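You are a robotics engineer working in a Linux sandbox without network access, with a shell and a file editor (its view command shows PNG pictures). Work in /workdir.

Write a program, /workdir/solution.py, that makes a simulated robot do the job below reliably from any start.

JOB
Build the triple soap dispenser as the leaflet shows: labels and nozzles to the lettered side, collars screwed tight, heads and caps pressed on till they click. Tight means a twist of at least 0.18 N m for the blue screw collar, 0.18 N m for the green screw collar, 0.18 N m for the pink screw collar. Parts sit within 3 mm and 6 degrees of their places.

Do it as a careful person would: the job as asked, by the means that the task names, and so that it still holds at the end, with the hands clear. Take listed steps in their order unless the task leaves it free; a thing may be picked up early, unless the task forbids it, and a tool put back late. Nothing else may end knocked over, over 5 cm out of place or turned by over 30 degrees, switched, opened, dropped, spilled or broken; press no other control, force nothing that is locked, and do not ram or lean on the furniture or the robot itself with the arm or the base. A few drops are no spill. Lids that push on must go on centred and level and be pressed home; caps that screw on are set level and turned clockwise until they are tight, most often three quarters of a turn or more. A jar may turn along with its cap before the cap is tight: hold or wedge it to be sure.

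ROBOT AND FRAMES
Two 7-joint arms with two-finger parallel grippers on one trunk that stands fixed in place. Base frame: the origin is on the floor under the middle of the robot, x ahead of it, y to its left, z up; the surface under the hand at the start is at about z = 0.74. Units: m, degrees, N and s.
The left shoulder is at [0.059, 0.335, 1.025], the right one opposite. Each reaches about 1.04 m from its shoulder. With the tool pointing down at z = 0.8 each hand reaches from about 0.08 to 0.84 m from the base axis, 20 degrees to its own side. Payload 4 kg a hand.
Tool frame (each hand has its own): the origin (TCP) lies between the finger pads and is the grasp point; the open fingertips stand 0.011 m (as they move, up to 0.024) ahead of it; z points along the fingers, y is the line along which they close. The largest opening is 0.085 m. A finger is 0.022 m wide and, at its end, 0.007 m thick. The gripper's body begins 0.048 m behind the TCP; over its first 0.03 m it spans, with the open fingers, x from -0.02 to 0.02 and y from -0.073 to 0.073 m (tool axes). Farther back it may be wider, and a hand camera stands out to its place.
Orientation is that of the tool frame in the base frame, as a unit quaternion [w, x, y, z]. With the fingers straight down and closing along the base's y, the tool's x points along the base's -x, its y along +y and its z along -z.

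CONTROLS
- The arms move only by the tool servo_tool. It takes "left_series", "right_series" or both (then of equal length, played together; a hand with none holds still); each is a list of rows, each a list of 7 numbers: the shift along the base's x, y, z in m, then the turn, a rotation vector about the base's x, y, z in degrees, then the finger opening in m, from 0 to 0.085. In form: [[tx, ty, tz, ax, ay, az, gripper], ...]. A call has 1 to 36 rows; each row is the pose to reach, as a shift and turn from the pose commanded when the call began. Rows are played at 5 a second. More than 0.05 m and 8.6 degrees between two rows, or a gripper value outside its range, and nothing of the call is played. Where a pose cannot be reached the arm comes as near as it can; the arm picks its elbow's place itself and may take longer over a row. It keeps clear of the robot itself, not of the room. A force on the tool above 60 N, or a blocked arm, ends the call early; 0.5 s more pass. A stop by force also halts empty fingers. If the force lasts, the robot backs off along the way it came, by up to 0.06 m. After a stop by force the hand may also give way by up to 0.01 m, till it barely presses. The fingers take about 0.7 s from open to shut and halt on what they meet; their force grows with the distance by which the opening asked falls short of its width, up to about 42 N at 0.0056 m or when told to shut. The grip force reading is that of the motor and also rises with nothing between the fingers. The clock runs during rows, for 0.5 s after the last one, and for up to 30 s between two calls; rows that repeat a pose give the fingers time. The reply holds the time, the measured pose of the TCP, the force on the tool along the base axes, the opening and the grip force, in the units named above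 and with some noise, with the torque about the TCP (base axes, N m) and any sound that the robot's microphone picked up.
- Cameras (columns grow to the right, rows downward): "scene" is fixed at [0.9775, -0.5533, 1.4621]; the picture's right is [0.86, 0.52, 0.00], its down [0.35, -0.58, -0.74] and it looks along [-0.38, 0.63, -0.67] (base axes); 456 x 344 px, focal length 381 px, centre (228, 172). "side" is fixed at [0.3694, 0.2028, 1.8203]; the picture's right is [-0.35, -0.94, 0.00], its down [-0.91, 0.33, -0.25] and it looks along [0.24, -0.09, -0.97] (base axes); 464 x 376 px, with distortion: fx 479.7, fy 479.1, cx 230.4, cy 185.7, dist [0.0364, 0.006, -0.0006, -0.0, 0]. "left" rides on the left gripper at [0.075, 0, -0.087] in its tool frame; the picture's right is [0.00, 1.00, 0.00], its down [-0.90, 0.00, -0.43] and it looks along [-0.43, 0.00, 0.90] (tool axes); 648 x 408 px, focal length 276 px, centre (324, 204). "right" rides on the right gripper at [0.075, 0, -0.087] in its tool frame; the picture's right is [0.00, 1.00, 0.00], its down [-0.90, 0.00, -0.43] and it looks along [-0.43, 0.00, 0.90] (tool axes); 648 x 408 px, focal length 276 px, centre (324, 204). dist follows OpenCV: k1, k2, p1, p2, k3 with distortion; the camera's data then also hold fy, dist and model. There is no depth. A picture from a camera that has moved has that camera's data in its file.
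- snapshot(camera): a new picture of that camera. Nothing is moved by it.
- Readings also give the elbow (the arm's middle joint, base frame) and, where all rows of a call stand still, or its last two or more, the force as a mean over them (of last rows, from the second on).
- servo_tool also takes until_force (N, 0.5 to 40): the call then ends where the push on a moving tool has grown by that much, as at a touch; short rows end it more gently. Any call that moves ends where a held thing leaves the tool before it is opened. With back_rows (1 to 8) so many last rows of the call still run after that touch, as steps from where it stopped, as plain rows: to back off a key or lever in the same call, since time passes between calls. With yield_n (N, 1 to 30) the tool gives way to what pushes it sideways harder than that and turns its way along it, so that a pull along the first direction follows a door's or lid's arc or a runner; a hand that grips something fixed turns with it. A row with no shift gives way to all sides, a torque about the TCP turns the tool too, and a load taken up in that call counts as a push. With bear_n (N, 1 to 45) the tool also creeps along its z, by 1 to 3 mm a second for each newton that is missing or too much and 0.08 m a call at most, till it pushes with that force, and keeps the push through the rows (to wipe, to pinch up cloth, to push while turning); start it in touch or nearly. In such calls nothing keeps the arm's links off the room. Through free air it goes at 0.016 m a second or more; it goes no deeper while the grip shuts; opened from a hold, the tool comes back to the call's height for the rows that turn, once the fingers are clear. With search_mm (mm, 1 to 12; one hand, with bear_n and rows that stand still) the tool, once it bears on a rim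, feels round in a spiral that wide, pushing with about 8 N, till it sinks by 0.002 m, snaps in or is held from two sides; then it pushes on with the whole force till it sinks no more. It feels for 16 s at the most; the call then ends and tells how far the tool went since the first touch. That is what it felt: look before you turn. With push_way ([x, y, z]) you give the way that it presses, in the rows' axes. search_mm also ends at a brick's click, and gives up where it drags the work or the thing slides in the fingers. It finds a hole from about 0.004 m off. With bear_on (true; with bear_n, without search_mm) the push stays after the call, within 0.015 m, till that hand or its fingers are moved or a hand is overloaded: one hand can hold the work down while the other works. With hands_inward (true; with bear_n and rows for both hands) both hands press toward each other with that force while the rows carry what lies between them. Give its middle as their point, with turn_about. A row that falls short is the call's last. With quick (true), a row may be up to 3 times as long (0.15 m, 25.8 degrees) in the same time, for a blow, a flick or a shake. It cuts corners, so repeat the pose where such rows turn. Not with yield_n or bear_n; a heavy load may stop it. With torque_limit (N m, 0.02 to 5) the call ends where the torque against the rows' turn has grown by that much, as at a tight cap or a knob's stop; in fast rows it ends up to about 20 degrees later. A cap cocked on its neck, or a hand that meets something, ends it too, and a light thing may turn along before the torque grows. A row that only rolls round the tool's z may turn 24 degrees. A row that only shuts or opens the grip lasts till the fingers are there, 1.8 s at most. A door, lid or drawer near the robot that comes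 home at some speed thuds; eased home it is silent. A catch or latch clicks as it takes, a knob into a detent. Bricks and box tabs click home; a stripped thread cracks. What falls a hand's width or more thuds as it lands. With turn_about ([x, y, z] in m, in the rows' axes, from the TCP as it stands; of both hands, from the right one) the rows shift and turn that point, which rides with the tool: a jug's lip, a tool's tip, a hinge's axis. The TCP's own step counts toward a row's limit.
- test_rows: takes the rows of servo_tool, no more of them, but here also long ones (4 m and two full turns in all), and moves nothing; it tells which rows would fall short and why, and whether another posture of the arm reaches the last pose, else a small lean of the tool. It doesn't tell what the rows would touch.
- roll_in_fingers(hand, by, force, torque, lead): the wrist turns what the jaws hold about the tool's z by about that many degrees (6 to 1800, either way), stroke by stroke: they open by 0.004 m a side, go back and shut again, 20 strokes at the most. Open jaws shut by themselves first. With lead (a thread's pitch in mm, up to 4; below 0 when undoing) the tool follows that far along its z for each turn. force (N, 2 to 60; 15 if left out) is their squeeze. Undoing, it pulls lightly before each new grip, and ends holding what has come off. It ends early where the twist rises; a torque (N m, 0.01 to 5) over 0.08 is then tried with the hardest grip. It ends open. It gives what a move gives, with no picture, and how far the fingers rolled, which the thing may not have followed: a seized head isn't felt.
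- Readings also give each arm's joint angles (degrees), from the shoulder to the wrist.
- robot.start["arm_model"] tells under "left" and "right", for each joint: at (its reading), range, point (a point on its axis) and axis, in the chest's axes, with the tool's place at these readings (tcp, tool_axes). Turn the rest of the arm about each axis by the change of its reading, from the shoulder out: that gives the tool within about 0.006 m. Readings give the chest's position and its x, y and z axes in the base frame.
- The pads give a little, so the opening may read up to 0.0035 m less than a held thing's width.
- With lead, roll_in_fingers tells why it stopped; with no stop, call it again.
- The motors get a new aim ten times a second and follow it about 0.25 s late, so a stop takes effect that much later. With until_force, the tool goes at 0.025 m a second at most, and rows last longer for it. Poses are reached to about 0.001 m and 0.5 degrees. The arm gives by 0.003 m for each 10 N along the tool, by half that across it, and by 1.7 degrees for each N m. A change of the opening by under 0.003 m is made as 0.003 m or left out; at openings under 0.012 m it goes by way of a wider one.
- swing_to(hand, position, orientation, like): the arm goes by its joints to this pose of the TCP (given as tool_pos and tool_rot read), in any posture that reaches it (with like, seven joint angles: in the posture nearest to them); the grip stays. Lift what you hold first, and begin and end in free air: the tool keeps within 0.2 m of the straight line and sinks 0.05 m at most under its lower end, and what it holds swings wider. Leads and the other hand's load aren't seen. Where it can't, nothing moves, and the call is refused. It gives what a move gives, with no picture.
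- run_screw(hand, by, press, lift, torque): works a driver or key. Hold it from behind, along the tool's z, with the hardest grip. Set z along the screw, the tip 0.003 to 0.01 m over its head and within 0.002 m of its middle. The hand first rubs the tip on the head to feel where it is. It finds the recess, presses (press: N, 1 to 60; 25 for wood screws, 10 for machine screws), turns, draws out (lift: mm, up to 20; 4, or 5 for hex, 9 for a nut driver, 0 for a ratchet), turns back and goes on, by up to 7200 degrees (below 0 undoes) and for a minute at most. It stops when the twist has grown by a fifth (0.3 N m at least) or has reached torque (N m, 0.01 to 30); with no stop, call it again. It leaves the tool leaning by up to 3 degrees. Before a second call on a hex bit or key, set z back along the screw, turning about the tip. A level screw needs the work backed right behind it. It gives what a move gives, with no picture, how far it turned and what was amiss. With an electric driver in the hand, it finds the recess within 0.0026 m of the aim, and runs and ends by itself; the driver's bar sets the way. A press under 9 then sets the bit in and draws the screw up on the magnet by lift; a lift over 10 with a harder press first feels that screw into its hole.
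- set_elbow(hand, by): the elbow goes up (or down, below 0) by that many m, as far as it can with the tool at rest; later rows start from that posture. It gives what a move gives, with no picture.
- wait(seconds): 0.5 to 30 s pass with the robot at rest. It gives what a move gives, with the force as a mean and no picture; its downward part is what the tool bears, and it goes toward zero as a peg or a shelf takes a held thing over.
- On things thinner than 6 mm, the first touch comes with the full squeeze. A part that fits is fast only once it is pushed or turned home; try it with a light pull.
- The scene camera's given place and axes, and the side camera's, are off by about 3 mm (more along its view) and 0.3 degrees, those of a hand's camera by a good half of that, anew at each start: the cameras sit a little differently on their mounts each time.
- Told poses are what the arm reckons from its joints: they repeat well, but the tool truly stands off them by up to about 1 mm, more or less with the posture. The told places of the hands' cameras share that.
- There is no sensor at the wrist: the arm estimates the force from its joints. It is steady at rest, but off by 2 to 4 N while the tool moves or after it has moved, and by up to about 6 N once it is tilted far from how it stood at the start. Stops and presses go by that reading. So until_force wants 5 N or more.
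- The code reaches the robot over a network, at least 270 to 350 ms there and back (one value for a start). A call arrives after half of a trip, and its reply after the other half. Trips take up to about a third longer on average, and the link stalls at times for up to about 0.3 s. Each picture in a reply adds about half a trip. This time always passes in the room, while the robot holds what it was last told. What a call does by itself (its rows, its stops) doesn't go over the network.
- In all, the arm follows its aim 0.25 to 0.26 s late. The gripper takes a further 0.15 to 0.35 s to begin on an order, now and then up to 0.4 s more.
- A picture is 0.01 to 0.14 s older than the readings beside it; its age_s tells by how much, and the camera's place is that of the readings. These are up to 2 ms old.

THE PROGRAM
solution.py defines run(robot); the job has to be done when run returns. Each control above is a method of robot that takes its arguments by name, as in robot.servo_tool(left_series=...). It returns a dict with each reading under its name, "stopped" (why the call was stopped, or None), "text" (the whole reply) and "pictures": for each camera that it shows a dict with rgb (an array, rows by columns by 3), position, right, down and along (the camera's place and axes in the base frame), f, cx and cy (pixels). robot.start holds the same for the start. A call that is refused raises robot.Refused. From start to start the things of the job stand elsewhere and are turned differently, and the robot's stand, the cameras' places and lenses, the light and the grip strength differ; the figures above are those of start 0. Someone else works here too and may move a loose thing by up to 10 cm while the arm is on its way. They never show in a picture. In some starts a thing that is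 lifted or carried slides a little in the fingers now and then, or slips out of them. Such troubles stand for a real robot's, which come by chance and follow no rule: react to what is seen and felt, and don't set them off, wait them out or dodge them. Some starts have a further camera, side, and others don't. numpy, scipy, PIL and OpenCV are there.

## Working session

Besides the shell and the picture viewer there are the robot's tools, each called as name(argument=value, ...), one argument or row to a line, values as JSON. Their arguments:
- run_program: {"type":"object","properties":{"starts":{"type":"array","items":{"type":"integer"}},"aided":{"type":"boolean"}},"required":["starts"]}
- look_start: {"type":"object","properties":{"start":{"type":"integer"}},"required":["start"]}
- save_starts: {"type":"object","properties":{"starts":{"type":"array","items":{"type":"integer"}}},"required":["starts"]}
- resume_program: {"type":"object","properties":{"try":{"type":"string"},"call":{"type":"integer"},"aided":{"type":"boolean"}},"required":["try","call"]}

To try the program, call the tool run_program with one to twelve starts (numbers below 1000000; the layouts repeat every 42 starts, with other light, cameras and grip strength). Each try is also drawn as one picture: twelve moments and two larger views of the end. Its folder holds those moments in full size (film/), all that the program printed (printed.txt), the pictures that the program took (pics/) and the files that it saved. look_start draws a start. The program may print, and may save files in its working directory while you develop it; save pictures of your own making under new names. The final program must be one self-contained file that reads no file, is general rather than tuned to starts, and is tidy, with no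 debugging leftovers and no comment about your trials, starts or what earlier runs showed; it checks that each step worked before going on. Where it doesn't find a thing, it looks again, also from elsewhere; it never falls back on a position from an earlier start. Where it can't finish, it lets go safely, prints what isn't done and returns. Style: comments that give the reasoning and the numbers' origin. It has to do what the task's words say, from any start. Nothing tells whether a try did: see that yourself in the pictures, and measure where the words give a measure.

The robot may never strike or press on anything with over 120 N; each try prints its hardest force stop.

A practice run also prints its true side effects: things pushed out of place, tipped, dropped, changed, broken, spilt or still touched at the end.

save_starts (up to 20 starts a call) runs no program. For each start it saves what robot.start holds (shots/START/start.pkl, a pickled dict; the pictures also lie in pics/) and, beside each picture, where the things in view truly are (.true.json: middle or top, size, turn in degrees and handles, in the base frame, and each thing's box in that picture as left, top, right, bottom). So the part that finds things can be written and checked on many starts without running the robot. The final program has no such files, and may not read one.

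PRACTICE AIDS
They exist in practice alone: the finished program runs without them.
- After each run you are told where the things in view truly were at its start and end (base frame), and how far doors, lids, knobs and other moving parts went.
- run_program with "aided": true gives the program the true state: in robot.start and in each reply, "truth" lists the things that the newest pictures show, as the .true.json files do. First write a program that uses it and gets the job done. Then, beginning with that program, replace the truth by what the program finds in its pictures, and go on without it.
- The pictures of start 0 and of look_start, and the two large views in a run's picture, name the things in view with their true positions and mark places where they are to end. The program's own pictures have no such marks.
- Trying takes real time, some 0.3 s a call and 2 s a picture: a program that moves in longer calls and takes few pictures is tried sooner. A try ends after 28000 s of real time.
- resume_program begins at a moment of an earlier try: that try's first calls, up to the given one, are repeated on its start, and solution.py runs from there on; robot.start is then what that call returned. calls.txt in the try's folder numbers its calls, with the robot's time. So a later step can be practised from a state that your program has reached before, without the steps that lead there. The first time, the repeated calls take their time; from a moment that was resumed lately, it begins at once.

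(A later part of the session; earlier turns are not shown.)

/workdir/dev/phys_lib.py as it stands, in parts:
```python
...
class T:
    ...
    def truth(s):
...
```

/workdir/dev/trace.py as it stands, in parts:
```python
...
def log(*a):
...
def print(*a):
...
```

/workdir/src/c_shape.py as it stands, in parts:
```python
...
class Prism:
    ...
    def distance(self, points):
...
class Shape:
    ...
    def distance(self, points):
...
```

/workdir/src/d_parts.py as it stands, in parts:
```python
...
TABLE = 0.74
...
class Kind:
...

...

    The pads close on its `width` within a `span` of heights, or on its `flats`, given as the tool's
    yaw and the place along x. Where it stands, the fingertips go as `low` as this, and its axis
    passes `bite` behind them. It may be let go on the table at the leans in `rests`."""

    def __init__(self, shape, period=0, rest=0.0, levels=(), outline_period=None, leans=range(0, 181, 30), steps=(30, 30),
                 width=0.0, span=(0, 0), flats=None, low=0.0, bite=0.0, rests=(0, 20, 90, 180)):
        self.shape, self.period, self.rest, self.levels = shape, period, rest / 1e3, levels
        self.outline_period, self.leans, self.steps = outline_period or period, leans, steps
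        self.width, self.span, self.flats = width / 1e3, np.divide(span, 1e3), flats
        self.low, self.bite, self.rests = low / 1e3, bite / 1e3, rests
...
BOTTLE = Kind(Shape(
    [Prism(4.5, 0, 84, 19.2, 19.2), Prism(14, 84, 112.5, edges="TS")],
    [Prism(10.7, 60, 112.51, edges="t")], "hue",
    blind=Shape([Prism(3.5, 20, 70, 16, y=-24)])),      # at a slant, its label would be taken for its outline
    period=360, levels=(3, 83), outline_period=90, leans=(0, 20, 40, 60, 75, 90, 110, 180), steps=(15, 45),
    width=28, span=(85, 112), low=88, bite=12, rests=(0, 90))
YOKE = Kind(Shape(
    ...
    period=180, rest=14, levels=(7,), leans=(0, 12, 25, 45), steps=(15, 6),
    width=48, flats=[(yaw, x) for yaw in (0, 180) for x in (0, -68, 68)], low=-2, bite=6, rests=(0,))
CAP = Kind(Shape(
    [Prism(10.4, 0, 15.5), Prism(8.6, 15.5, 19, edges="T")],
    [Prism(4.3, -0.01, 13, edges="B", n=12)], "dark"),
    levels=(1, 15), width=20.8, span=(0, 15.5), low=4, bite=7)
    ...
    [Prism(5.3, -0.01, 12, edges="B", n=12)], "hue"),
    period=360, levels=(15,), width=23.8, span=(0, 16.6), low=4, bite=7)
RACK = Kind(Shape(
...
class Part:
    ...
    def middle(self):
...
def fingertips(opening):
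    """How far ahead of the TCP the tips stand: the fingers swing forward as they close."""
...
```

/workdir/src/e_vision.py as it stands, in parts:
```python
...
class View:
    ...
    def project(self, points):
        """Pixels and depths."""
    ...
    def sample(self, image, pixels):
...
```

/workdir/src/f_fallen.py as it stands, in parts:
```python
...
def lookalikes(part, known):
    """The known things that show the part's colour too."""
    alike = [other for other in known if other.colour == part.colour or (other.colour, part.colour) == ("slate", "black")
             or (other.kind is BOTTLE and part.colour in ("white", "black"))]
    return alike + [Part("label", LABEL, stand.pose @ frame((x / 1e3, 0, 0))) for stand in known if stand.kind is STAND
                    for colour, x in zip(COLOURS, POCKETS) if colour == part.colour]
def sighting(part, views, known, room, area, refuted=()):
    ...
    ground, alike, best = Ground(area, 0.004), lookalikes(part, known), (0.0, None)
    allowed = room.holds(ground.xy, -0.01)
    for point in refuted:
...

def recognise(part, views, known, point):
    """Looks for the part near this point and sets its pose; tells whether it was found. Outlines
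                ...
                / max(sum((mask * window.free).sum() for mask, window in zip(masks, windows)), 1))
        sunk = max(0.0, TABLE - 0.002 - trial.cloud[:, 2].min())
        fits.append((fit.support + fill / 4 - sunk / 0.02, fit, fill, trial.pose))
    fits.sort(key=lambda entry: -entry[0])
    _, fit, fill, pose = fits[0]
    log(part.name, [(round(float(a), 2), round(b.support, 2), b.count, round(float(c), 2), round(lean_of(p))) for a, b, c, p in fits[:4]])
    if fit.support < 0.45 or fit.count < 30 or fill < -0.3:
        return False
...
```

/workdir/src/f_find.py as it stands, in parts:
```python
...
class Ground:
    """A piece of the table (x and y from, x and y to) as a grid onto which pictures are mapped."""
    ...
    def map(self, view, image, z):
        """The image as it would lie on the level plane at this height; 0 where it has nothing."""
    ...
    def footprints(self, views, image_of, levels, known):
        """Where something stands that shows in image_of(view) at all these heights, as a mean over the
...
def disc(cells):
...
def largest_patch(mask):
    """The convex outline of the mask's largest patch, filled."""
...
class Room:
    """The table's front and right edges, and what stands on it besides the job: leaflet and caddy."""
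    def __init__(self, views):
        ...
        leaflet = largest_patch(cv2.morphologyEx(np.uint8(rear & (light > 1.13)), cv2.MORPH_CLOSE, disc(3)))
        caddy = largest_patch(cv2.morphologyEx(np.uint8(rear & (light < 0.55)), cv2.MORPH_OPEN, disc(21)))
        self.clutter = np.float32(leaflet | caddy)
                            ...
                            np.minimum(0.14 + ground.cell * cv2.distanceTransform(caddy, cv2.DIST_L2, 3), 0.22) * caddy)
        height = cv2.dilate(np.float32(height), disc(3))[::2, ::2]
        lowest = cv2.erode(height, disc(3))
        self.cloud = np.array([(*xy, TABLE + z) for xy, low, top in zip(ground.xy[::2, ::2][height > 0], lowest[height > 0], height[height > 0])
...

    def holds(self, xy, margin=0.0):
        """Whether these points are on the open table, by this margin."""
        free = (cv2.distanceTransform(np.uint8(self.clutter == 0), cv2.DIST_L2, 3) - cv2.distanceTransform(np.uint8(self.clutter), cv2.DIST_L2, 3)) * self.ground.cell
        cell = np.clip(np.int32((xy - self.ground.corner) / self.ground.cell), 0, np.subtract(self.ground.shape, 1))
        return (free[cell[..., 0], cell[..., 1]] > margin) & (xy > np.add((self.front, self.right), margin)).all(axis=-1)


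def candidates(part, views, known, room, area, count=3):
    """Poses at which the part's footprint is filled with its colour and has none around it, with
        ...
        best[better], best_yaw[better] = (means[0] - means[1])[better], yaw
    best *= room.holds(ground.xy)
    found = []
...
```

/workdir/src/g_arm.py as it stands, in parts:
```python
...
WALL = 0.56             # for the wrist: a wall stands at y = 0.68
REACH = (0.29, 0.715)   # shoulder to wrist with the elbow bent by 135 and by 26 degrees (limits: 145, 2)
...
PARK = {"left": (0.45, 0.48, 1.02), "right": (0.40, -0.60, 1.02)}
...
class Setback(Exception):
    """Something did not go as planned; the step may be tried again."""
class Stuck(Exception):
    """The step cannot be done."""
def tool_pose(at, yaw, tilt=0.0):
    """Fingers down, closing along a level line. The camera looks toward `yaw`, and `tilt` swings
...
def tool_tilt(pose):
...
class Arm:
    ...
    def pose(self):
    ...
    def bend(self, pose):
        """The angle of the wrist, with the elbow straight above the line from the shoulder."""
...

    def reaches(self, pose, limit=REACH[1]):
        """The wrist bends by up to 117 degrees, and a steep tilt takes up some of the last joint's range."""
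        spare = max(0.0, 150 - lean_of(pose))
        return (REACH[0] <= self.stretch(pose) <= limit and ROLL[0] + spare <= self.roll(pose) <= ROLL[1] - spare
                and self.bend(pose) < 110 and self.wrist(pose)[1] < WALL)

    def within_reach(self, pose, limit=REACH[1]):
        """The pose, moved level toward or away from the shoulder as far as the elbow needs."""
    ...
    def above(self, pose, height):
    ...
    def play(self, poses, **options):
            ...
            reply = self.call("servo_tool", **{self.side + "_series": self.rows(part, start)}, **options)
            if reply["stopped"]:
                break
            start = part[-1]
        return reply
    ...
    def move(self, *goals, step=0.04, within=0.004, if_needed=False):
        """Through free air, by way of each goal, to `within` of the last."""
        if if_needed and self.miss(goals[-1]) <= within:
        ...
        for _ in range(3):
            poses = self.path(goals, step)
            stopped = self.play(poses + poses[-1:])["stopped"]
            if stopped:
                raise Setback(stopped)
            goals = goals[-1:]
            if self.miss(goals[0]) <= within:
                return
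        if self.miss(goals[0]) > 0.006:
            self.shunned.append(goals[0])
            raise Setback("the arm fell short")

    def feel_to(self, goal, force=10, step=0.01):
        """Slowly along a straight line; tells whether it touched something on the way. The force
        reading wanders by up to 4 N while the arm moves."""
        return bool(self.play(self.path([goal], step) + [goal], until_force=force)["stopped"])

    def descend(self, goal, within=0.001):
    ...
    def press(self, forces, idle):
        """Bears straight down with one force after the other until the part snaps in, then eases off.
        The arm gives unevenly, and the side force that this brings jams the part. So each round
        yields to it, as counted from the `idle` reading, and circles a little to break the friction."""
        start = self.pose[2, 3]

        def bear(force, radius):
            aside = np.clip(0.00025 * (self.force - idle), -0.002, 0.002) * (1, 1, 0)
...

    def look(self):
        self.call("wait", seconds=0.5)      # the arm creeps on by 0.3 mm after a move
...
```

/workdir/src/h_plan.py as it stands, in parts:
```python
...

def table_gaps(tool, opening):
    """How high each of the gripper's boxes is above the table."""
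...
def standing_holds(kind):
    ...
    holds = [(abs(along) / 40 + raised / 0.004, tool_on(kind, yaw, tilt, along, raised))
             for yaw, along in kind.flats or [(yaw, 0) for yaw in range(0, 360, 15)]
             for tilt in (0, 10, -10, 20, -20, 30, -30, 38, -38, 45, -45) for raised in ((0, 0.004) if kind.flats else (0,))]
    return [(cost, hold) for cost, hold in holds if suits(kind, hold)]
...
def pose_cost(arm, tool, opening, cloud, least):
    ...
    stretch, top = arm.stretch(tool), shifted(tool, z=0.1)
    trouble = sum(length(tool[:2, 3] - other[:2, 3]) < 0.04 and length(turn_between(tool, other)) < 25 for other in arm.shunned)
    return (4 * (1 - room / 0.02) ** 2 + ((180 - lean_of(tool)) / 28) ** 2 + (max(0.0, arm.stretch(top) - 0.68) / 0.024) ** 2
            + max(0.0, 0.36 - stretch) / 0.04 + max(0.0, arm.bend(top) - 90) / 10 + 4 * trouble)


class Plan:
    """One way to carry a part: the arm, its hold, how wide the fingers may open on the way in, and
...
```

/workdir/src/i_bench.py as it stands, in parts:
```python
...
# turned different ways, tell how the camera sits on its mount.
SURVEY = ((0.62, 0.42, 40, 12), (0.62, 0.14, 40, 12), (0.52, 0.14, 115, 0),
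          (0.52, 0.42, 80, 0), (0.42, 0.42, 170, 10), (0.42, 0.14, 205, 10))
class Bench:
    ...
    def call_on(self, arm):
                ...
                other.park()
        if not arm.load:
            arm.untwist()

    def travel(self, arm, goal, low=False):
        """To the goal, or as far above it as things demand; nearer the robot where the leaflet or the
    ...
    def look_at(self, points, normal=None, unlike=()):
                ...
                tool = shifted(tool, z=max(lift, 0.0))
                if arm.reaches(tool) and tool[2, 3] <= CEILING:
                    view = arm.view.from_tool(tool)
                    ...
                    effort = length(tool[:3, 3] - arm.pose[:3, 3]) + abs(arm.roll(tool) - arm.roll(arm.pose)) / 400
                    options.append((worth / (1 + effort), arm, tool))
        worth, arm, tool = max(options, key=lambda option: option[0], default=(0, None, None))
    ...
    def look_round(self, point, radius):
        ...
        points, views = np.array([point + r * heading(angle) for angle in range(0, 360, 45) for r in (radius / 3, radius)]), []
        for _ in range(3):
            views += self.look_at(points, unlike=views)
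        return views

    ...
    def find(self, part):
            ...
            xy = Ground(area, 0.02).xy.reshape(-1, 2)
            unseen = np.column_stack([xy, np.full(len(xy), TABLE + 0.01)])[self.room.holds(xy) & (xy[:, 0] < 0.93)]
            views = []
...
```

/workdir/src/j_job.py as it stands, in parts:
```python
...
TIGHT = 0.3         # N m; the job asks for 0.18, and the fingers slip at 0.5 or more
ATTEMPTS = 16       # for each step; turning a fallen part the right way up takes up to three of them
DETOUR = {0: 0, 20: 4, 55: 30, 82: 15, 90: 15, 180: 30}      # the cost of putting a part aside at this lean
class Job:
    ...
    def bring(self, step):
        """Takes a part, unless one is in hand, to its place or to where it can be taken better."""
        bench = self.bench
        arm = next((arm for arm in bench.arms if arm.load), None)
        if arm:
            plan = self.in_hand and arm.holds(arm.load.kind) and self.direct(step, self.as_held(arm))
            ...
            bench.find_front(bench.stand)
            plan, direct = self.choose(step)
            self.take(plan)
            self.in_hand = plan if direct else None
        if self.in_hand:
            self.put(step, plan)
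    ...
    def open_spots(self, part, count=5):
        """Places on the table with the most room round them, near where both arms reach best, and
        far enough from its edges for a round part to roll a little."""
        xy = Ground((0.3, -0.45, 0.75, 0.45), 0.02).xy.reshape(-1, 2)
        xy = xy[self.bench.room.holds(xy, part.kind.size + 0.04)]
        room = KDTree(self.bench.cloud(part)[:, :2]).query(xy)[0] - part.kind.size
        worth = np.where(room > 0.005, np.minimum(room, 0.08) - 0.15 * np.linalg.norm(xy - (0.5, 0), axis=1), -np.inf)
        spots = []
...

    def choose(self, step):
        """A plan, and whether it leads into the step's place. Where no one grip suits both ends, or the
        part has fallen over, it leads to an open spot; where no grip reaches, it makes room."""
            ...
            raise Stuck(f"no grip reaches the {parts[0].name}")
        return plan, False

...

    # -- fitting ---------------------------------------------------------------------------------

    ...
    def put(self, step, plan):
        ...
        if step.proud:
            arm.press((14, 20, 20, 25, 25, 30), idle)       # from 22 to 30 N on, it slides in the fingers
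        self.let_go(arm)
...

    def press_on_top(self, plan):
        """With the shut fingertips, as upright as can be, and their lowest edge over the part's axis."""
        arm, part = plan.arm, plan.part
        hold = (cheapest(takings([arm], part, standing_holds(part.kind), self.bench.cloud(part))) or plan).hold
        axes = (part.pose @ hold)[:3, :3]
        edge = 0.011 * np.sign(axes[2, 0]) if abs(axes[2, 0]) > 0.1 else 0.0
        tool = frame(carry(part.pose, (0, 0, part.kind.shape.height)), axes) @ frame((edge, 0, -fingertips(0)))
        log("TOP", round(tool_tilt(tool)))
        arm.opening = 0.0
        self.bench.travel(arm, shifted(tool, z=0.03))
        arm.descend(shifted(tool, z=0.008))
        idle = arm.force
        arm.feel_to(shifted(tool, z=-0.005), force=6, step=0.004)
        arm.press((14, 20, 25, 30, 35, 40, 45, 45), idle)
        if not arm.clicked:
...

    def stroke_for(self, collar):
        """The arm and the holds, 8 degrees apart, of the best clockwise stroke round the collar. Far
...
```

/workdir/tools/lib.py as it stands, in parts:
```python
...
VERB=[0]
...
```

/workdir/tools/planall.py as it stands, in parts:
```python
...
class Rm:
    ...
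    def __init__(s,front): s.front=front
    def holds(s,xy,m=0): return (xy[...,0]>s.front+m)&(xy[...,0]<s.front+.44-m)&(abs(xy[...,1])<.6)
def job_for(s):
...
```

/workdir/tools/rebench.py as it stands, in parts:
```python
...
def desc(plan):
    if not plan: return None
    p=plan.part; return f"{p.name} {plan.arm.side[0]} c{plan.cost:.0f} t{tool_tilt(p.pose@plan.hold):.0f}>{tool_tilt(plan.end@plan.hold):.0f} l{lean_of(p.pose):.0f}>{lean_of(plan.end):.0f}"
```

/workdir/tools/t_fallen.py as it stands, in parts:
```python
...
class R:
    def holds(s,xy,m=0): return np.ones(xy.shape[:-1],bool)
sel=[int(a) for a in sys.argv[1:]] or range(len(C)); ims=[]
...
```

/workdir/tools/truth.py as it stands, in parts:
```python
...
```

```bash
cd /workdir && cp -r src src_v2 && cat tools/ed.py && cat > /tmp/e1.py <<'E'
exec(open('/workdir/tools/ed.py').read())
# --- parts: facets
sub('src/d_parts.py','''    The pads close on its `width` within a `span` of heights, or on its `flats`, given as the tool's
    yaw and the place along x. Where it stands, the fingertips go as `low` as this, and its axis
    passes `bite` behind them. It may be let go on the table at the leans in `rests`."""
''','''    The pads close on its `width` within a `span` of heights, or on its flat sides at the places
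    `flats` along x. Where it stands, the tool's yaw is one of `facets`, at which the pads lie flat on
    it and do not turn it; the fingertips go as `low` as this, and its axis passes `bite` behind them.
    It may be let go on the table at the leans in `rests`."""
''')
sub('src/d_parts.py','span=(0, 0), flats=None, low=0.0,','span=(0, 0), flats=(), facets=range(0, 360, 15), low=0.0,')
sub('src/d_parts.py','self.width, self.span, self.flats = width / 1e3, np.divide(span, 1e3), flats','self.width, self.span, self.flats, self.facets = width / 1e3, np.divide(span, 1e3), flats, facets')
sub('src/d_parts.py','width=28, span=(85, 112), low=88','width=28, span=(85, 112), facets=range(0, 360, 30), low=88')
sub('src/d_parts.py','flats=[(yaw, x) for yaw in (0, 180) for x in (0, -68, 68)], low=-2','flats=(0, -68, 68), facets=(0, 180), low=-2')
sub('src/d_parts.py','span=(0, 16.6), low=4','span=(0, 16.6), facets=np.arange(11.25, 360, 22.5), low=4')
sub('src/h_plan.py','''             for yaw, along in kind.flats or [(yaw, 0) for yaw in range(0, 360, 15)]
''','''             for yaw in kind.facets for along in kind.flats or (0,)
''')
# --- fallen
sub('src/f_fallen.py','''    """The known things that show the part's colour too."""
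    alike = [other for other in known if other.colour == part.colour or (other.colour, part.colour) == ("slate", "black")
             or (other.kind is BOTTLE and part.colour in ("white", "black"))]
''','''    """The known things that show the part's colour too; all of them have black holes or shadows."""
    alike = [other for other in known if part.colour in (other.colour, "black") or (other.kind, part.colour) == (BOTTLE, "white")]
''')
sub('src/f_fallen.py','''def recognise(part''','''def bore_shows(part, views):
    """From -1 to 1: whether the ends that face the cameras are open at the foot and shut at the top,
    as a cap's are. Its bore is half as bright as the face round it, or less."""
    marks, ring = [], np.array([heading(angle) for angle in range(0, 360, 30)])
    for view, (z, sign) in itertools.product(views, ((0, -1), (part.kind.shape.height, 1))):
        way = view.pose[:3, 3] - part.middle
        if sign * way @ part.pose[:3, 2] > 0.4 * length(way):
            bore, face = (np.median(view.sample(view.rgb, view.project(carry(part.pose, r * ring + (0, 0, z)))[0][None]))
                          for r in (0.002, 0.0072))
            marks.append(sign * np.clip(4 * bore / (face + 0.01) - 3, -1, 1))
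    return sum(marks) / max(len(marks), 1)


def unsupported(part, known):
    """By how much the part would be sunk into the table, or clear of all that could bear it."""
    gap = part.cloud[:, 2].min() - TABLE
    if gap > 0.002 and known:
        gap = min(gap, KDTree(np.concatenate([other.cloud for other in known])).query(part.cloud)[0].min())
    return max(0.0, abs(gap) - 0.002)


def recognise(part''')
sub('src/f_fallen.py','''        sunk = max(0.0, TABLE - 0.002 - trial.cloud[:, 2].min())
        fits.append((fit.support + fill / 4 - sunk / 0.02, fit, fill, trial.pose))
''','''        bore = bore_shows(trial, views) if kind is CAP else 0.0
        fits.append((fit.support + fill / 4 + bore / 8 - unsupported(trial, known) / 0.02, fit, fill, trial.pose))
''')
sub('src/f_fallen.py','''    _, fit, fill, pose = fits[0]
''','''    score, fit, fill, pose = fits[0]
''')
sub('src/f_fallen.py','if fit.support < 0.45 or fit.count < 30 or fill < -0.3:','if min(score, fit.support) < 0.45 or fit.support * fit.count < 45 or fill < -0.4:')
# --- room hides
sub('src/f_find.py','''        height = cv2.dilate(np.float32(height), disc(3))[::2, ::2]
''','''        self.height = cv2.dilate(np.float32(height), disc(3))
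        height = self.height[::2, ::2]
''')
sub('src/f_find.py','''    def holds(self, xy, margin=0.0):''','''    def cells(self, xy):
        return tuple(np.moveaxis(np.clip(np.int32((xy - self.ground.corner) / self.ground.cell), 0, np.subtract(self.ground.shape, 1)), -1, 0))

    def hides(self, point, eye):
        """The share of the line of sight that runs through the leaflet or the caddy."""
        line = np.linspace(point, eye, 20)
        return float((line[:, 2] < TABLE + self.height[self.cells(line[:, :2])] - 0.02).mean())

    def holds(self, xy, margin=0.0):''')
sub('src/f_find.py','''        cell = np.clip(np.int32((xy - self.ground.corner) / self.ground.cell), 0, np.subtract(self.ground.shape, 1))
        return (free[cell[..., 0], cell[..., 1]] > margin)''','''        return (free[self.cells(xy)] > margin)''')
# --- arm
sub('src/g_arm.py','''    def reaches(self, pose, limit=REACH[1]):
        """The wrist bends by up to 117 degrees, and a steep tilt takes up some of the last joint's range."""''','''    def berth(self, pose):
        """How far the wrist stays from the other arm as that is parked, seen from above."""
        shoulder = self.shoulder[:2] * (1, -1)
        other, wrist = PARK["right" if self.sign > 0 else "left"][:2] - shoulder, self.wrist(pose)[:2] - shoulder
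        return length(wrist - other * min(max(wrist @ other / (other @ other), 0), 1))

    def reaches(self, pose, limit=REACH[1]):
        """The wrist bends by up to 117 degrees and is 0.12 m thick, and a steep tilt takes up some of
        the last joint's range."""''')
sub('src/g_arm.py','and self.bend(pose) < 110 and self.wrist(pose)[1] < WALL)','and self.bend(pose) < 110 and self.wrist(pose)[1] < WALL and self.berth(pose) > 0.13)')
sub('src/g_arm.py','''    def within_reach(self''','''    def mishaps(self, pose):
        """How often something went wrong at about this pose."""
        return sum(length(pose[:2, 3] - other[:2, 3]) < 0.04 and length(turn_between(pose, other)) < 25 for other in self.shunned)

    def within_reach(self''')
sub('src/g_arm.py','''            if reply["stopped"]:
                break
            start''','''            if reply["stopped"] or self.miss(part[-1]) > 0.03:
                break
            start''')
sub('src/g_arm.py','''        """Through free air, by way of each goal, to `within` of the last."""''','''        """Through free air, by way of each goal, to `within` of the last. Where the arm cannot get
        there, it goes back the way it came, though not down."""''')
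sub('src/g_arm.py','''        for _ in range(3):
            poses = self.path(goals, step)
''','''        poses = self.path(goals, step)
        route = [self.pose] + poses
        for _ in range(3):
            stopped = self.play(poses + poses[-1:])["stopped"]
            if stopped:
                raise Setback(stopped)
            if self.miss(route[-1]) <= within:
                return
            reached = len(route) - 1 - int(np.argmin([self.miss(pose) for pose in route[::-1]]))
            poses = self.path(route[reached + 1:] or route[-1:], step)
        if self.miss(route[-1]) > 0.006:
            self.shunned.append(route[-1])
            self.play(self.path([self.above(pose, max(0.0, self.pose[2, 3] - pose[2, 3])) for pose in route[reached::-1]]))
            raise Setback("the arm fell short")

''',end='    def feel_to')
sub('src/g_arm.py','''        The arm gives unevenly, and the side force that this brings jams the part. So each round
        yields to it, as counted from the `idle` reading, and circles a little to break the friction."""''','''        The arm gives unevenly, and the side force that this brings jams the part. So each round
        yields to it, as counted from the `idle` reading."""''')
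sub('src/g_arm.py','''        def bear(force, radius):''','''        def bear(force):
            aside = np.clip(0.00025 * (self.force - idle), -0.002, 0.002) * (1, 1, 0)
            self.play([shifted(self.pose, *aside)] * 6, bear_n=force, push_way=[0, 0, -1])
            log("bear", force, np.round(aside[:2] * 1e3, 1), np.round(self.force - idle, 1), round((start - self.pose[2, 3]) * 1e3, 1), self.clicked)

        for force in forces:
            if not self.clicked and start - self.pose[2, 3] < 0.003:        # further down, the pads are sliding
                bear(force)
        bear(6)

''',end='    def look(')
sub('src/h_plan.py','''    trouble = sum(length(tool[:2, 3] - other[:2, 3]) < 0.04 and length(turn_between(tool, other)) < 25 for other in arm.shunned)
''','')
sub('src/h_plan.py','+ max(0.0, arm.bend(top) - 90) / 10 + 4 * trouble)','+ max(0.0, arm.bend(top) - 90) / 10 + max(0.0, 0.22 - arm.berth(tool)) / 0.03\n            + 4 * arm.mishaps(tool))')
sub('src/i_bench.py','''SURVEY = ((0.62, 0.42, 40, 12), (0.62, 0.14, 40, 12), (0.52, 0.14, 115, 0),''','''SURVEY = ((0.62, 0.42, 40, 12), (0.62, 0.14, 40, 12), (0.42, 0.07, 80, 0), (0.52, 0.14, 115, 0),''')
sub('src/i_bench.py','if arm.reaches(tool) and tool[2, 3] <= CEILING:','if arm.reaches(tool) and tool[2, 3] <= CEILING and (arm.load or arm.berth(tool) > 0.22) and not arm.mishaps(tool):')
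sub('src/i_bench.py','''                    options.append((worth / (1 + effort), arm, tool))''','''                    options.append((worth / (1 + effort + 10 * self.room.hides(middle, view.pose[:3, 3])), arm, tool))''')
sub('src/j_job.py','arm.press((14, 20, 20, 25, 25, 30), idle)       # from 22 to 30 N on, it slides in the fingers','arm.press((14, 18, 22, 26, 30), idle)       # from 26 to 30 N on, it slides in the fingers')
sub('src/j_job.py','arm.press((14, 20, 25, 30, 35, 40, 45, 45), idle)','arm.press((14, 22, 28, 34, 40, 45), idle)')
sub('src/j_job.py','''            if not arm.load:
                bench.withdraw(arm)
        self.upset''','''            if not arm.load:
                with contextlib.suppress(Setback):      # travelling checks the height again
                    bench.withdraw(arm)
        self.upset''')
E
python3 /tmp/e1.py && sed -n '/def move/,/def feel_to/p' src/g_arm.py && export OMP_NUM_THREADS=1 OPENBLAS_NUM_THREADS=1; (python3 tools/t_fallen.py &  python3 tools/planall.py $(seq 0 20) ; wait)
```

```text
def sub(path,old,new,end=None):
    p='/workdir/src/'+path; s=open(p).read()
    if end is None:
        assert s.count(old)==1,(path,old,s.count(old)); s=s.replace(old,new)
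    else:
        a=s.index(old); b=s.index(end,a) if end else len(s); s=s[:a]+new+s[b:]
    open(p,'w').write(s)
0 cap amt 0.34 sup 0.85 fill 0.65 gap 0.06 err [ 2.1 -0.3 -4.8] 18 0 1.7s BAD
19 cap amt 0.55 sup 0.81 fill 0.57 gap 0.07 err [-31.1 -27.2   1.5] 91 0 1.4s BAD
33 insert amt 0.37 sup 0.51 fill 0.09 gap 1.00 err [-1.8 -6.4  0.1] 83 82 3.0s BAD
0 11s insert r c7 t30>30 l0>0
4 18s ASIDE pink bottle l c1 t-20>-20 l0>0
7 30s ASIDE green head r c14 t-38>-37 l0>0
13 14s insert r c7 t-20>-20 l0>0; pink head l c8 t-45>-45 l0>0
14 14s yoke l c7 t-20>-20 l0>0; insert l c7 t30>30 l0>0; insert l c8 t-30>-30 l0>0; insert l c9 t-38>-38 l0>0; ASIDE blue collar r c9 t-10>-10 l0>0; ASIDE blue head r c7 t-15>-15 l0>0
17 15s pink head r c7 t-10>-10 l0>0
18 12s insert r c6 t-20>-20 l0>0; insert r c7 t-30>-30 l0>0Traceback (most recent call last):
  File "/tmp/e1.py", line 3, in <module>
    sub('src/d_parts.py','''    The pads close on its `width` within a `span` of heights, or on its `flats`, given as the tool's
    ~~~^^^^^^^^^^^^^^^^^^^^^^^^^^^^^^^^^^^^^^^^^^^^^^^^^^^^^^^^^^^^^^^^^^^^^^^^^^^^^^^^^^^^^^^^^^^^^^^^^^^^^^^^^^^^^^^^^^^^^^^^^
        yaw and the place along x. Where it stands, the fingertips go as `low` as this, and its axis
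        ^^^^^^^^^^^^^^^^^^^^^^^^^^^^^^^^^^^^^^^^^^^^^^^^^^^^^^^^^^^^^^^^^^^^^^^^^^^^^^^^^^^^^^^^^^^^
    ...<4 lines>...
        It may be let go on the table at the leans in `rests`."""
        ^^^^^^^^^^^^^^^^^^^^^^^^^^^^^^^^^^^^^^^^^^^^^^^^^^^^^^^^^
    ''')
    ^^^^
  File "<string>", line 2, in sub
FileNotFoundError: [Errno 2] No such file or directory: '/workdir/src/src/d_parts.py'
```

```bash
cd /workdir && sed -i "s#sub('src/#sub('#" /tmp/e1.py && python3 /tmp/e1.py && sed -n '/def move/,/def feel_to/p' src/g_arm.py && export OMP_NUM_THREADS=1 OPENBLAS_NUM_THREADS=1 && { (python3 tools/t_fallen.py;  python3 tools/planall.py $(seq 0 17)) > /tmp/a.txt 2>&1 &  python3 tools/planall.py $(seq 18 41) > /tmp/b.txt 2>&1 ; wait; cat /tmp/a.txt /tmp/b.txt; }
```

```text
    def move(self, *goals, step=0.04, within=0.004, if_needed=False):
        """Through free air, by way of each goal, to `within` of the last. Where the arm cannot get
        there, it goes back the way it came, though not down."""
        if if_needed and self.miss(goals[-1]) <= within:
            return
        poses = self.path(goals, step)
        route = [self.pose] + poses
        for _ in range(3):
            stopped = self.play(poses + poses[-1:])["stopped"]
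            if stopped:
                raise Setback(stopped)
            if self.miss(route[-1]) <= within:
                return
            reached = len(route) - 1 - int(np.argmin([self.miss(pose) for pose in route[::-1]]))
            poses = self.path(route[reached + 1:] or route[-1:], step)
        if self.miss(route[-1]) > 0.006:
            self.shunned.append(route[-1])
            self.play(self.path([self.above(pose, max(0.0, self.pose[2, 3] - pose[2, 3])) for pose in route[reached::-1]]))
            raise Setback("the arm fell short")

    def feel_to(self, goal, force=10, step=0.01):
0 cap amt 0.13 sup 0.24 fill -4.02 gap 0.31 err [ 28.  -60.   17.5] 0 0 1.6s BAD
5 cap amt 0.65 sup 0.90 fill 0.80 gap 0.07 err [0.7 0.6 0.6] 89 88 1.1s 
19 cap amt 0.55 sup 0.81 fill 0.57 gap 0.08 err [-31.1 -27.2   1.5] 91 0 1.6s BAD
29 cap amt 0.63 sup 0.84 fill 0.79 gap 0.01 err [-0.7  0.1  1.2] 85 88 1.4s 
33 insert amt 0.37 sup 0.51 fill 0.09 gap 0.26 err [-1.8 -6.4  0.1] 83 82 3.3s BAD
0 11s insert r c7 t30>30 l0>0
4 17s ASIDE pink bottle l c1 t-20>-20 l0>0; pink bottle l c6 t10>10 l0>0
7 17s green head r c11 t-38>-38 l0>0
13 14s insert r c7 t-20>-20 l0>0; pink head l c10 t-45>-45 l0>0
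14 14s yoke l c7 t-20>-20 l0>0; insert l c7 t30>30 l0>0; insert l c8 t-30>-30 l0>0; insert l c9 t-38>-38 l0>0; ASIDE blue collar r c9 t-10>-10 l0>0; ASIDE blue head r c7 t-15>-15 l0>0
17 17s blue bottle r c6 t-38>-38 l0>0; pink head r c7 t-10>-10 l0>0
18 13s insert r c6 t-20>-20 l0>0; insert r c7 t-30>-30 l0>0
23 44s ASIDE green collar r c6 t7>7 l0>0
29 12s insert r c7 t-20>-20 l0>0
30 14s green collar l c8 t-45>-45 l0>0
33 11s yoke r c7 t-20>-20 l0>0
```

```bash
cd /workdir && export OMP_NUM_THREADS=1 OPENBLAS_NUM_THREADS=1 && python3 tools/t_fallen.py 0 19 29 33 5 && cp /tmp/m.png view/held.png
```

```text
0 cap amt 0.13 sup 0.24 fill -4.02 gap 0.31 err [ 28.  -60.   17.5] 0 0 1.9s BAD
19 cap amt 0.55 sup 0.81 fill 0.57 gap 0.08 err [-31.1 -27.2   1.5] 91 0 1.7s BAD
29 cap amt 0.63 sup 0.84 fill 0.79 gap 0.01 err [-0.7  0.1  1.2] 85 88 1.4s 
33 insert amt 0.37 sup 0.51 fill 0.09 gap 0.26 err [-1.8 -6.4  0.1] 83 82 3.5s BAD
5 cap amt 0.65 sup 0.90 fill 0.80 gap 0.07 err [0.7 0.6 0.6] 89 88 1.2s 
```

View /workdir/view/held.png

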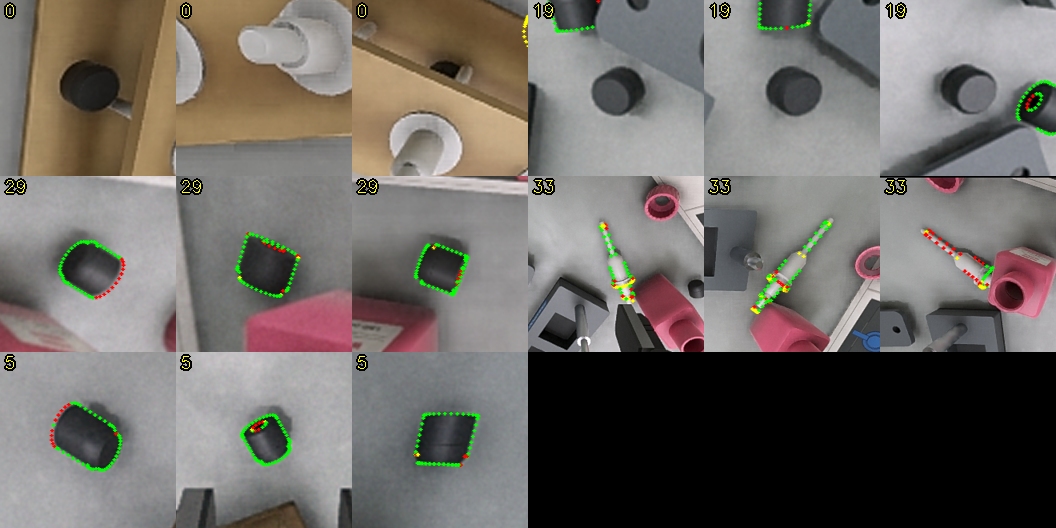

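```bash
cd /workdir && cat > /tmp/s7.py <<'E'
exec(open('/workdir/tools/lib.py').read())
ims=[]
for run in ('027_start123','027_start119','027_start120','027_start116','024_start65','024_start49'):
    D=load_run(run); V=[view_of(d) for d in D if d['tag']=='survey']; r=Room(V)
    T={t['name']:t for v in V for t in v.truth or []}
    g=r.ground; light,seen=g.footprints(V,lambda v:v.rgb.mean(axis=2),[TABLE],[])
    im=cv2.cvtColor(np.uint8(np.clip(light*160,0,255)),cv2.COLOR_GRAY2BGR); im=cv2.resize(im,None,fx=2,fy=2)
    cs=cv2.findContours(cv2.resize(np.uint8(r.height>0),None,fx=2,fy=2),cv2.RETR_EXTERNAL,cv2.CHAIN_APPROX_SIMPLE)[0]; cv2.drawContours(im,cs,-1,(0,0,255),1)
    for n,t in T.items():
        if 'caddy' in n or 'leaf' in n:
            print(run,n,t['centre'],t['size'],t['yaw'])
            P=carry(upright(*t['centre'],t['yaw']),[(a*t['size'][0]/2,b*t['size'][1]/2,0) for a,b in((1,1),(1,-1),(-1,-1),(-1,1))])
            cv2.polylines(im,[np.int32((P[:,:2]-g.corner)[:,::-1]/g.cell*2)],True,(0,255,0),1)
    ims.append(im[130:])
cv2.imwrite('/workdir/view/held.png',mont(ims,2))
E
python3 /tmp/s7.py
```

```text
(no output)
```

View /workdir/view/held.png

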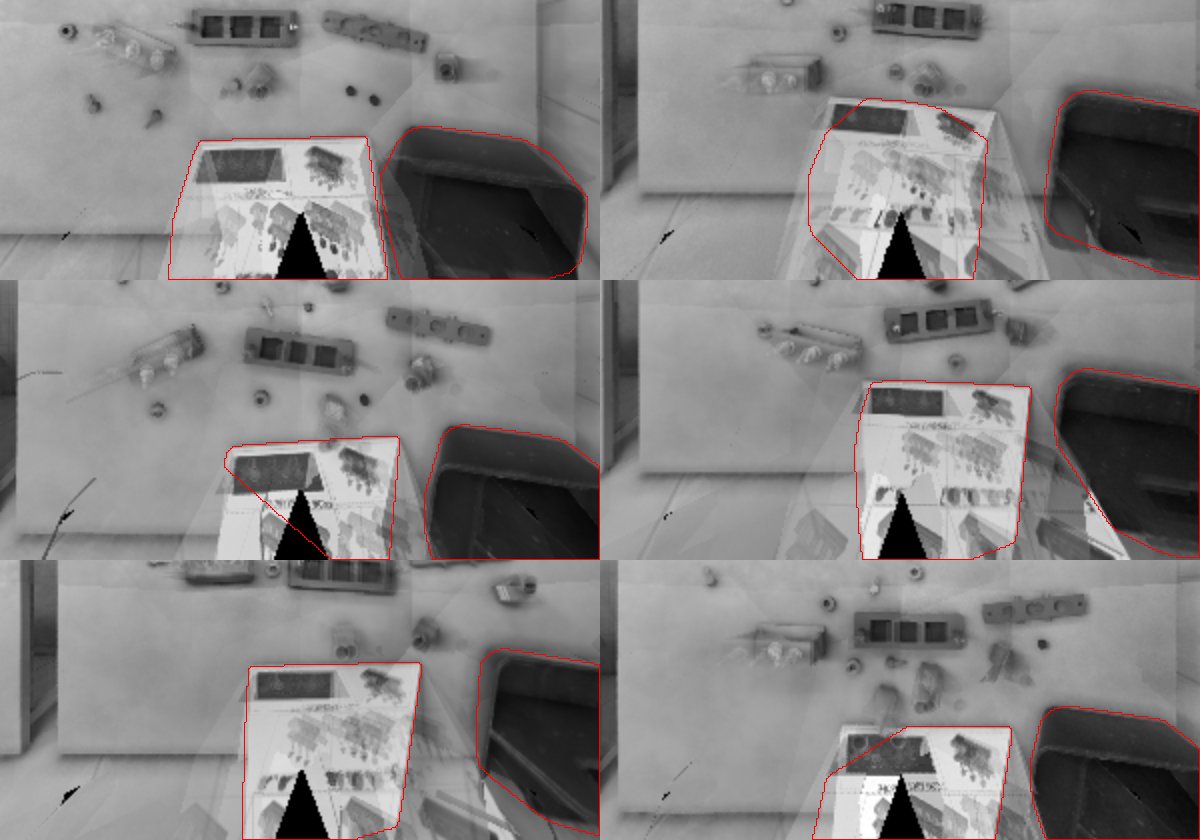

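```bash
cd /workdir && cat > /tmp/s8.py <<'E'
exec(open('/workdir/tools/lib.py').read())
for s in range(0,42,5):
    for t in truth(s):
        if 'caddy' in t['name'] or 'leaf' in t['name']: print(s,t['name'],t['centre'],t['size'],t['yaw'])
D=load_run('027_start123'); V=[view_of(d) for d in D[24:28]]; g=Ground((0.6,0.15,0.95,0.65),0.001); ims=[]
for z in (0.74,0.85,0.87,0.89):
    for v in (V[0],V[2],V[3]):
        im=np.uint8(np.clip(g.map(v,v.rgb,z)*330,0,255))[...,::-1].copy()
        for k in range(0,350,50): cv2.line(im,(0,k),(500,k),(0,255,255),1)
        ims.append(lab(im[:260],f'{v.n} {z}'))
cv2.imwrite('/workdir/view/held.png',mont(ims,3))
E
python3 /tmp/s8.py
```

```text
(no output)
```

View /workdir/view/held.png

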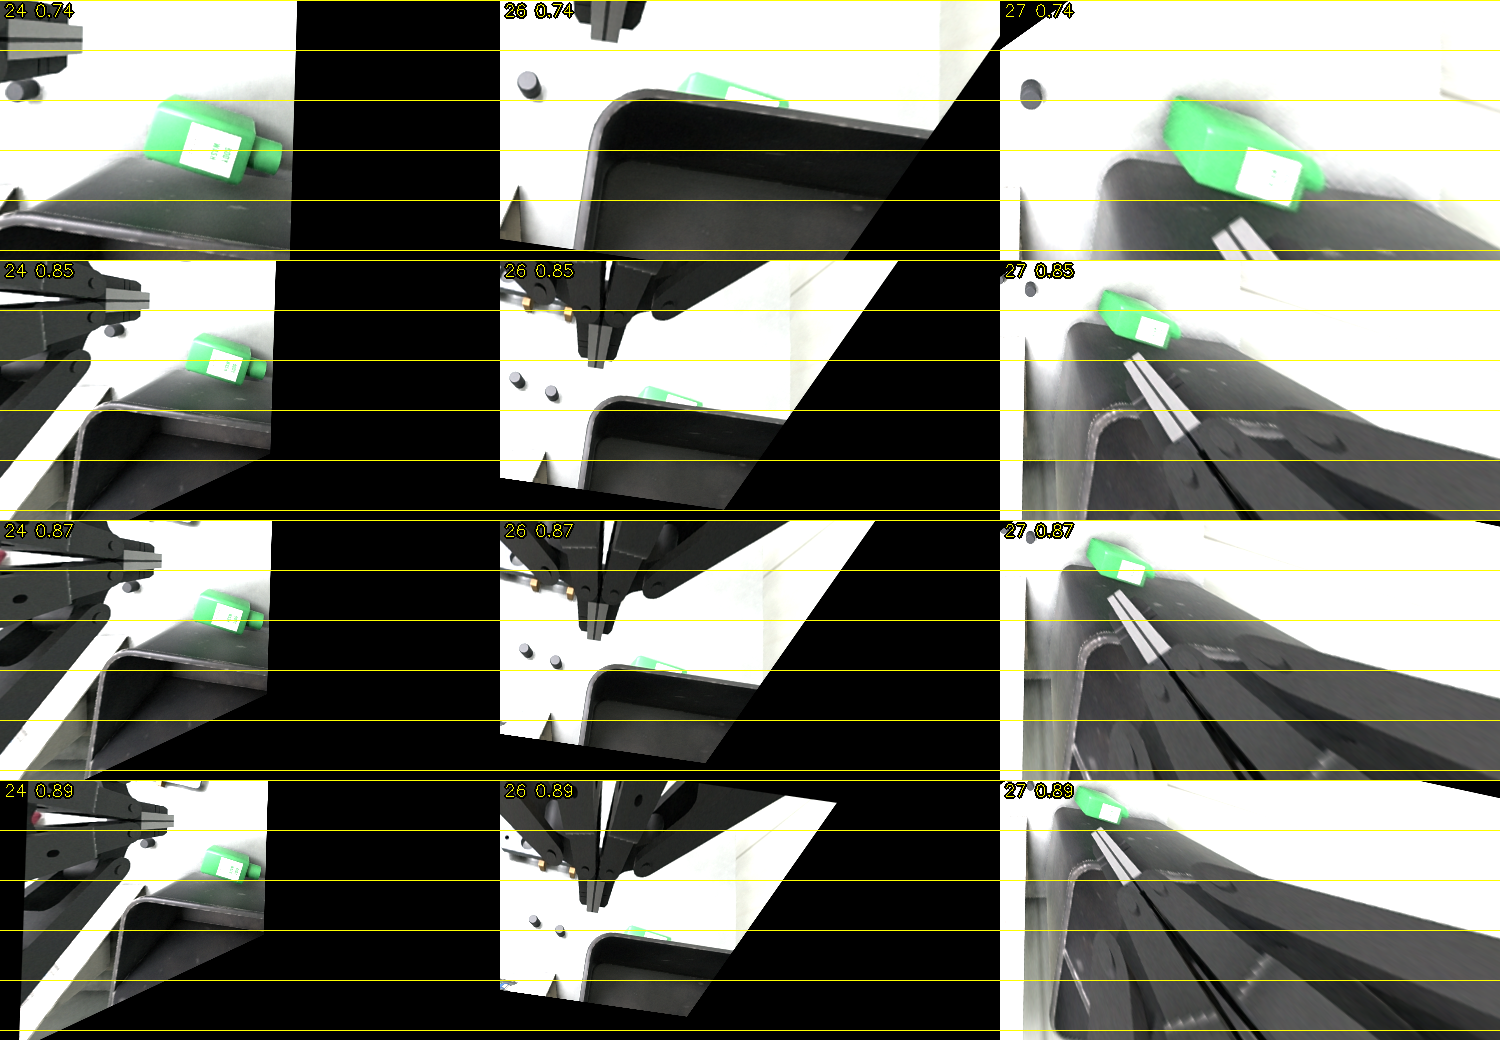

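```bash
cd /workdir && cat > /tmp/e2.py <<'E'
exec(open('/workdir/tools/ed.py').read())
sub('f_find.py','''        caddy = largest_patch(''','''        # A dark picture fills one corner of the leaflet, so its patch is squared off.
        breadth = leaflet[:leaflet.any(axis=1).argmax() + 30].max(axis=0)
        leaflet = np.maximum.accumulate(cv2.dilate(leaflet, np.ones((1, 51), np.uint8))) & breadth
        caddy = largest_patch(cv2.morphologyEx(np.uint8(rear & (light < 0.55)), cv2.MORPH_OPEN, disc(21)))
        clutter = leaflet | caddy
        self.gaps = ground.cell * (cv2.distanceTransform(1 - clutter, cv2.DIST_L2, 3) - cv2.distanceTransform(clutter, cv2.DIST_L2, 3))
        # The leaflet leans back by 30 degrees and is 0.26 m high. The caddy's handle is 0.21 m high,
        # and its rim, at 0.11, stands out by 2 cm.
        height = np.maximum(np.minimum(1.73 * ground.cell * np.cumsum(leaflet, axis=0), 0.27) * leaflet,
                            np.minimum(0.12 + ground.cell * cv2.distanceTransform(caddy, cv2.DIST_L2, 3), 0.22) * caddy)
        self.height = cv2.dilate(np.float32(height), disc(3))
        height = self.height[::2, ::2]
        lowest = cv2.erode(height, disc(3))
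        rim = [(*xy, TABLE + 0.11) for xy in ground.xy[cv2.dilate(caddy, disc(9)) > cv2.dilate(caddy, disc(5))]]
        self.cloud = np.array(rim + [(*xy, TABLE + z) for xy, low, top in zip(ground.xy[::2, ::2][height > 0], lowest[height > 0], height[height > 0])
                                     for z in np.arange(top, low - 0.005, -0.01)]).reshape(-1, 3)

''',end='    def cells(self')
sub('f_find.py','''    def holds(self, xy''','''    def free(self, xy):
        """How far these points are inside the open part of the table."""
        return np.minimum(self.gaps[self.cells(xy)], (xy - (self.front, self.right)).min(axis=-1))


''',end='def candidates')
sub('f_find.py','best *= room.holds(ground.xy)','best *= room.free(ground.xy) > 0')
sub('f_fallen.py','room.holds(ground.xy, -0.01)','room.free(ground.xy) > -0.015')
sub('i_bench.py','[self.room.holds(xy) & (','[(self.room.free(xy) > 0) & (')
sub('j_job.py','self.bench.room.holds(xy, part.kind.size + 0.04)','self.bench.room.free(xy) > part.kind.size + 0.04')
sub('h_plan.py','''class Plan:''','''def best_touch(arms, point, cloud, shift=(0, 0, 0)):
    """The cost, the arm and the tool's pose for bearing on a point with the shut fingertips, or with
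    their lowest edge, and for moving on from there by `shift`."""
    cloud, options = nearby(cloud, point), []
    for arm, yaw, tilt in itertools.product(arms, range(0, 360, 15), TILTS):
        tool = tool_pose(point, yaw, tilt) @ frame((-0.011 * np.sign(tilt), 0, -fingertips(0)))
        cost = abs(tilt) / 10 + pose_cost(arm, tool, 0.0, cloud, 0.003)
        if cost < math.inf and np.any(shift):
            cost += pose_cost(arm, shifted(tool, *shift), 0.0, cloud, 0.003)
        options.append((cost, arm, tool))
    return min(options, key=lambda option: option[0])


class Plan:''')
sub('h_plan.py','for tilt in (0, 10, -10, 20, -20, 30, -30, 38, -38, 45, -45) for','for tilt in TILTS for')
sub('h_plan.py','''def table_gaps(''','''TILTS = (0, 10, -10, 20, -20, 30, -30, 38, -38, 45, -45)


def table_gaps(''')
sub('j_job.py','''    def press_on_top(self, plan):''','''    def press_on_top(self, plan):
        arm, part = plan.arm, plan.part
        cost, _, tool = best_touch([arm], carry(part.pose, (0, 0, part.kind.shape.height)), self.bench.cloud(part))
        if cost == math.inf:
            raise Stuck(f"the fingertips cannot get at the top of the {part.name}")
        log("TOP", round(tool_tilt(tool)))
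        arm.press((14, 22, 28, 34, 40, 45), self.touch(arm, tool))
        if not arm.clicked:
            raise Setback(f"the {part.name} has not clicked")

''',end='    def stroke_for')
sub('j_job.py','''    # -- fitting ---''','''    def touch(self, arm, tool):
        """Sets the shut fingertips on something at about this pose; gives the force read before that."""
        self.bench.call_on(arm)
        arm.opening = 0.0
        self.bench.travel(arm, shifted(tool, z=0.03))
        arm.descend(shifted(tool, z=0.008))
        idle = arm.force
        if not arm.feel_to(shifted(tool, z=-0.008), force=6, step=0.004):
            raise Setback("the fingertips met nothing")
        return idle

    def drag(self, part):
        """Draws a part that no grip reaches 6 cm into the open: the pads take hold of it better than
        the table does. It is then looked for anew."""
        bench, points, options = self.bench, part.cloud, []
        top = np.array([*part.middle[:2], points[np.linalg.norm((points - part.middle)[:, :2], axis=1) < 0.012, 2].max()])

        def gap(shift):
            return min([bench.room.free((points + shift)[:, :2]).min(), 0.05]
                       + [other.kind.shape.distance(carry(inverse(other.pose), points + shift)).min() for other in bench.standing(part)])

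        for shift in (0.06 * heading(way) for way in range(0, 360, 30)):
            gaps = [gap(share * shift) for share in np.linspace(0, 1, 5)]
            if min(gaps) > min(gaps[0], 0.004) - 0.002:
                cost, arm, tool = best_touch(bench.arms, top, bench.cloud(part), shift)
                options.append((cost - 200 * gaps[-1] + 50 * length((top + shift)[:2] - MIDDLE), arm, tool, shift))
        cost, arm, tool, shift = min(options, key=lambda option: option[0], default=(math.inf, None, None, None))
        try:
            if cost == math.inf:
                raise Setback(f"no grip reaches the {part.name}")
            log("DRAG", part.name, arm.side, round(tool_tilt(tool)), np.round(part.middle, 3), np.round(shift, 3))
            self.touch(arm, tool)
            arm.feel_to(shifted(arm.pose, *shift), force=15)
            bench.withdraw(arm)
        finally:
            bench.lose(part)

    # -- fitting ---''')
sub('j_job.py','''np.linalg.norm(xy - (0.5, 0), axis=1)''','''np.linalg.norm(xy - MIDDLE, axis=1)''')
sub('j_job.py','''ATTEMPTS = 16''','''MIDDLE = (0.5, 0.0)         # where both arms reach best
ATTEMPTS = 16''')
sub('j_job.py','''        """Places on the table with the most room round them, near where both arms reach best, and
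        far enough from its edges for a round part to roll a little."""''','''        """Places near the middle of the table with the most room round them, and far enough from its
        edges for a round part to roll a little."""''')
sub('j_job.py','''            plan, direct = self.choose(step)
''','''            plan, direct = self.choose(step)
            if not plan:
                return self.drag(self.parts_for(step)[0])
''')
sub('j_job.py','''    def choose(self, step):''','''    def parts_for(self, step):
        return [part for part in self.bench.loose if (part.kind, part.colour) == (step.kind, step.colour)]

    def choose(self, step):''')
sub('j_job.py','''        bench = self.bench
        parts = [part for part in bench.loose if (part.kind, part.colour) == (step.kind, step.colour)]
''','''        bench, parts = self.bench, self.parts_for(step)
''')
sub('j_job.py','''        if not plan:
            raise Stuck(f"no grip reaches the {parts[0].name}")
        return plan, False''','''        return plan, False''')
sub('j_job.py','''        """A plan, and whether''','''        """A plan, if there is one, and whether''')
E
python3 /tmp/e2.py; grep -n 'room.holds\|\.clutter' src/*.py; sed -i 's/def holds(s,xy,m=0): return np.ones(xy.shape\[:-1\],bool)/def free(s,xy): return np.ones(xy.shape[:-1])/' tools/t_fallen.py; python3 - <<'E'
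import re
p='/workdir/tools/planall.py'; s=open(p).read()
s=s.replace("def holds(s,xy,m=0): return (xy[...,0]>s.front+m)&(xy[...,0]<s.front+.44-m)&(abs(xy[...,1])<.6)","def free(s,xy): return np.minimum(np.minimum(xy[...,0]-s.front,s.front+.44-xy[...,0]),.65-abs(xy[...,1]))")
open(p,'w').write(s)
E
python3 /tmp/s7.py; cat > /tmp/s5.py <<'E'
exec(open('/workdir/tools/rebench.py').read())
job,b,D=rebench('027_start123',27)
p=[q for q in b.loose if q.name=='green bottle'][0]; p.pose=pickle.load(open('/tmp/p123.pkl','rb'))
t=time.time(); print(job.choose(STEPS[1]),time.time()-t); VERB[0]=1
def touch(arm,tool): raise Setback()
job.touch=touch; pose=p.pose
try: job.drag(p)
except Setback as e: print(e,time.time()-t)
p.pose=shifted(pose,x=-.06); print(desc(job.choose(STEPS[1])[0]))
E
python3 /tmp/s5.py
```

```text
(None, False) 5.928995847702026
     DRAG green bottle left -20 [0.729 0.364 0.764] [-0.052 -0.03   0.   ]
 7.032056570053101
green bottle l c18 t0>0 l90>90
```

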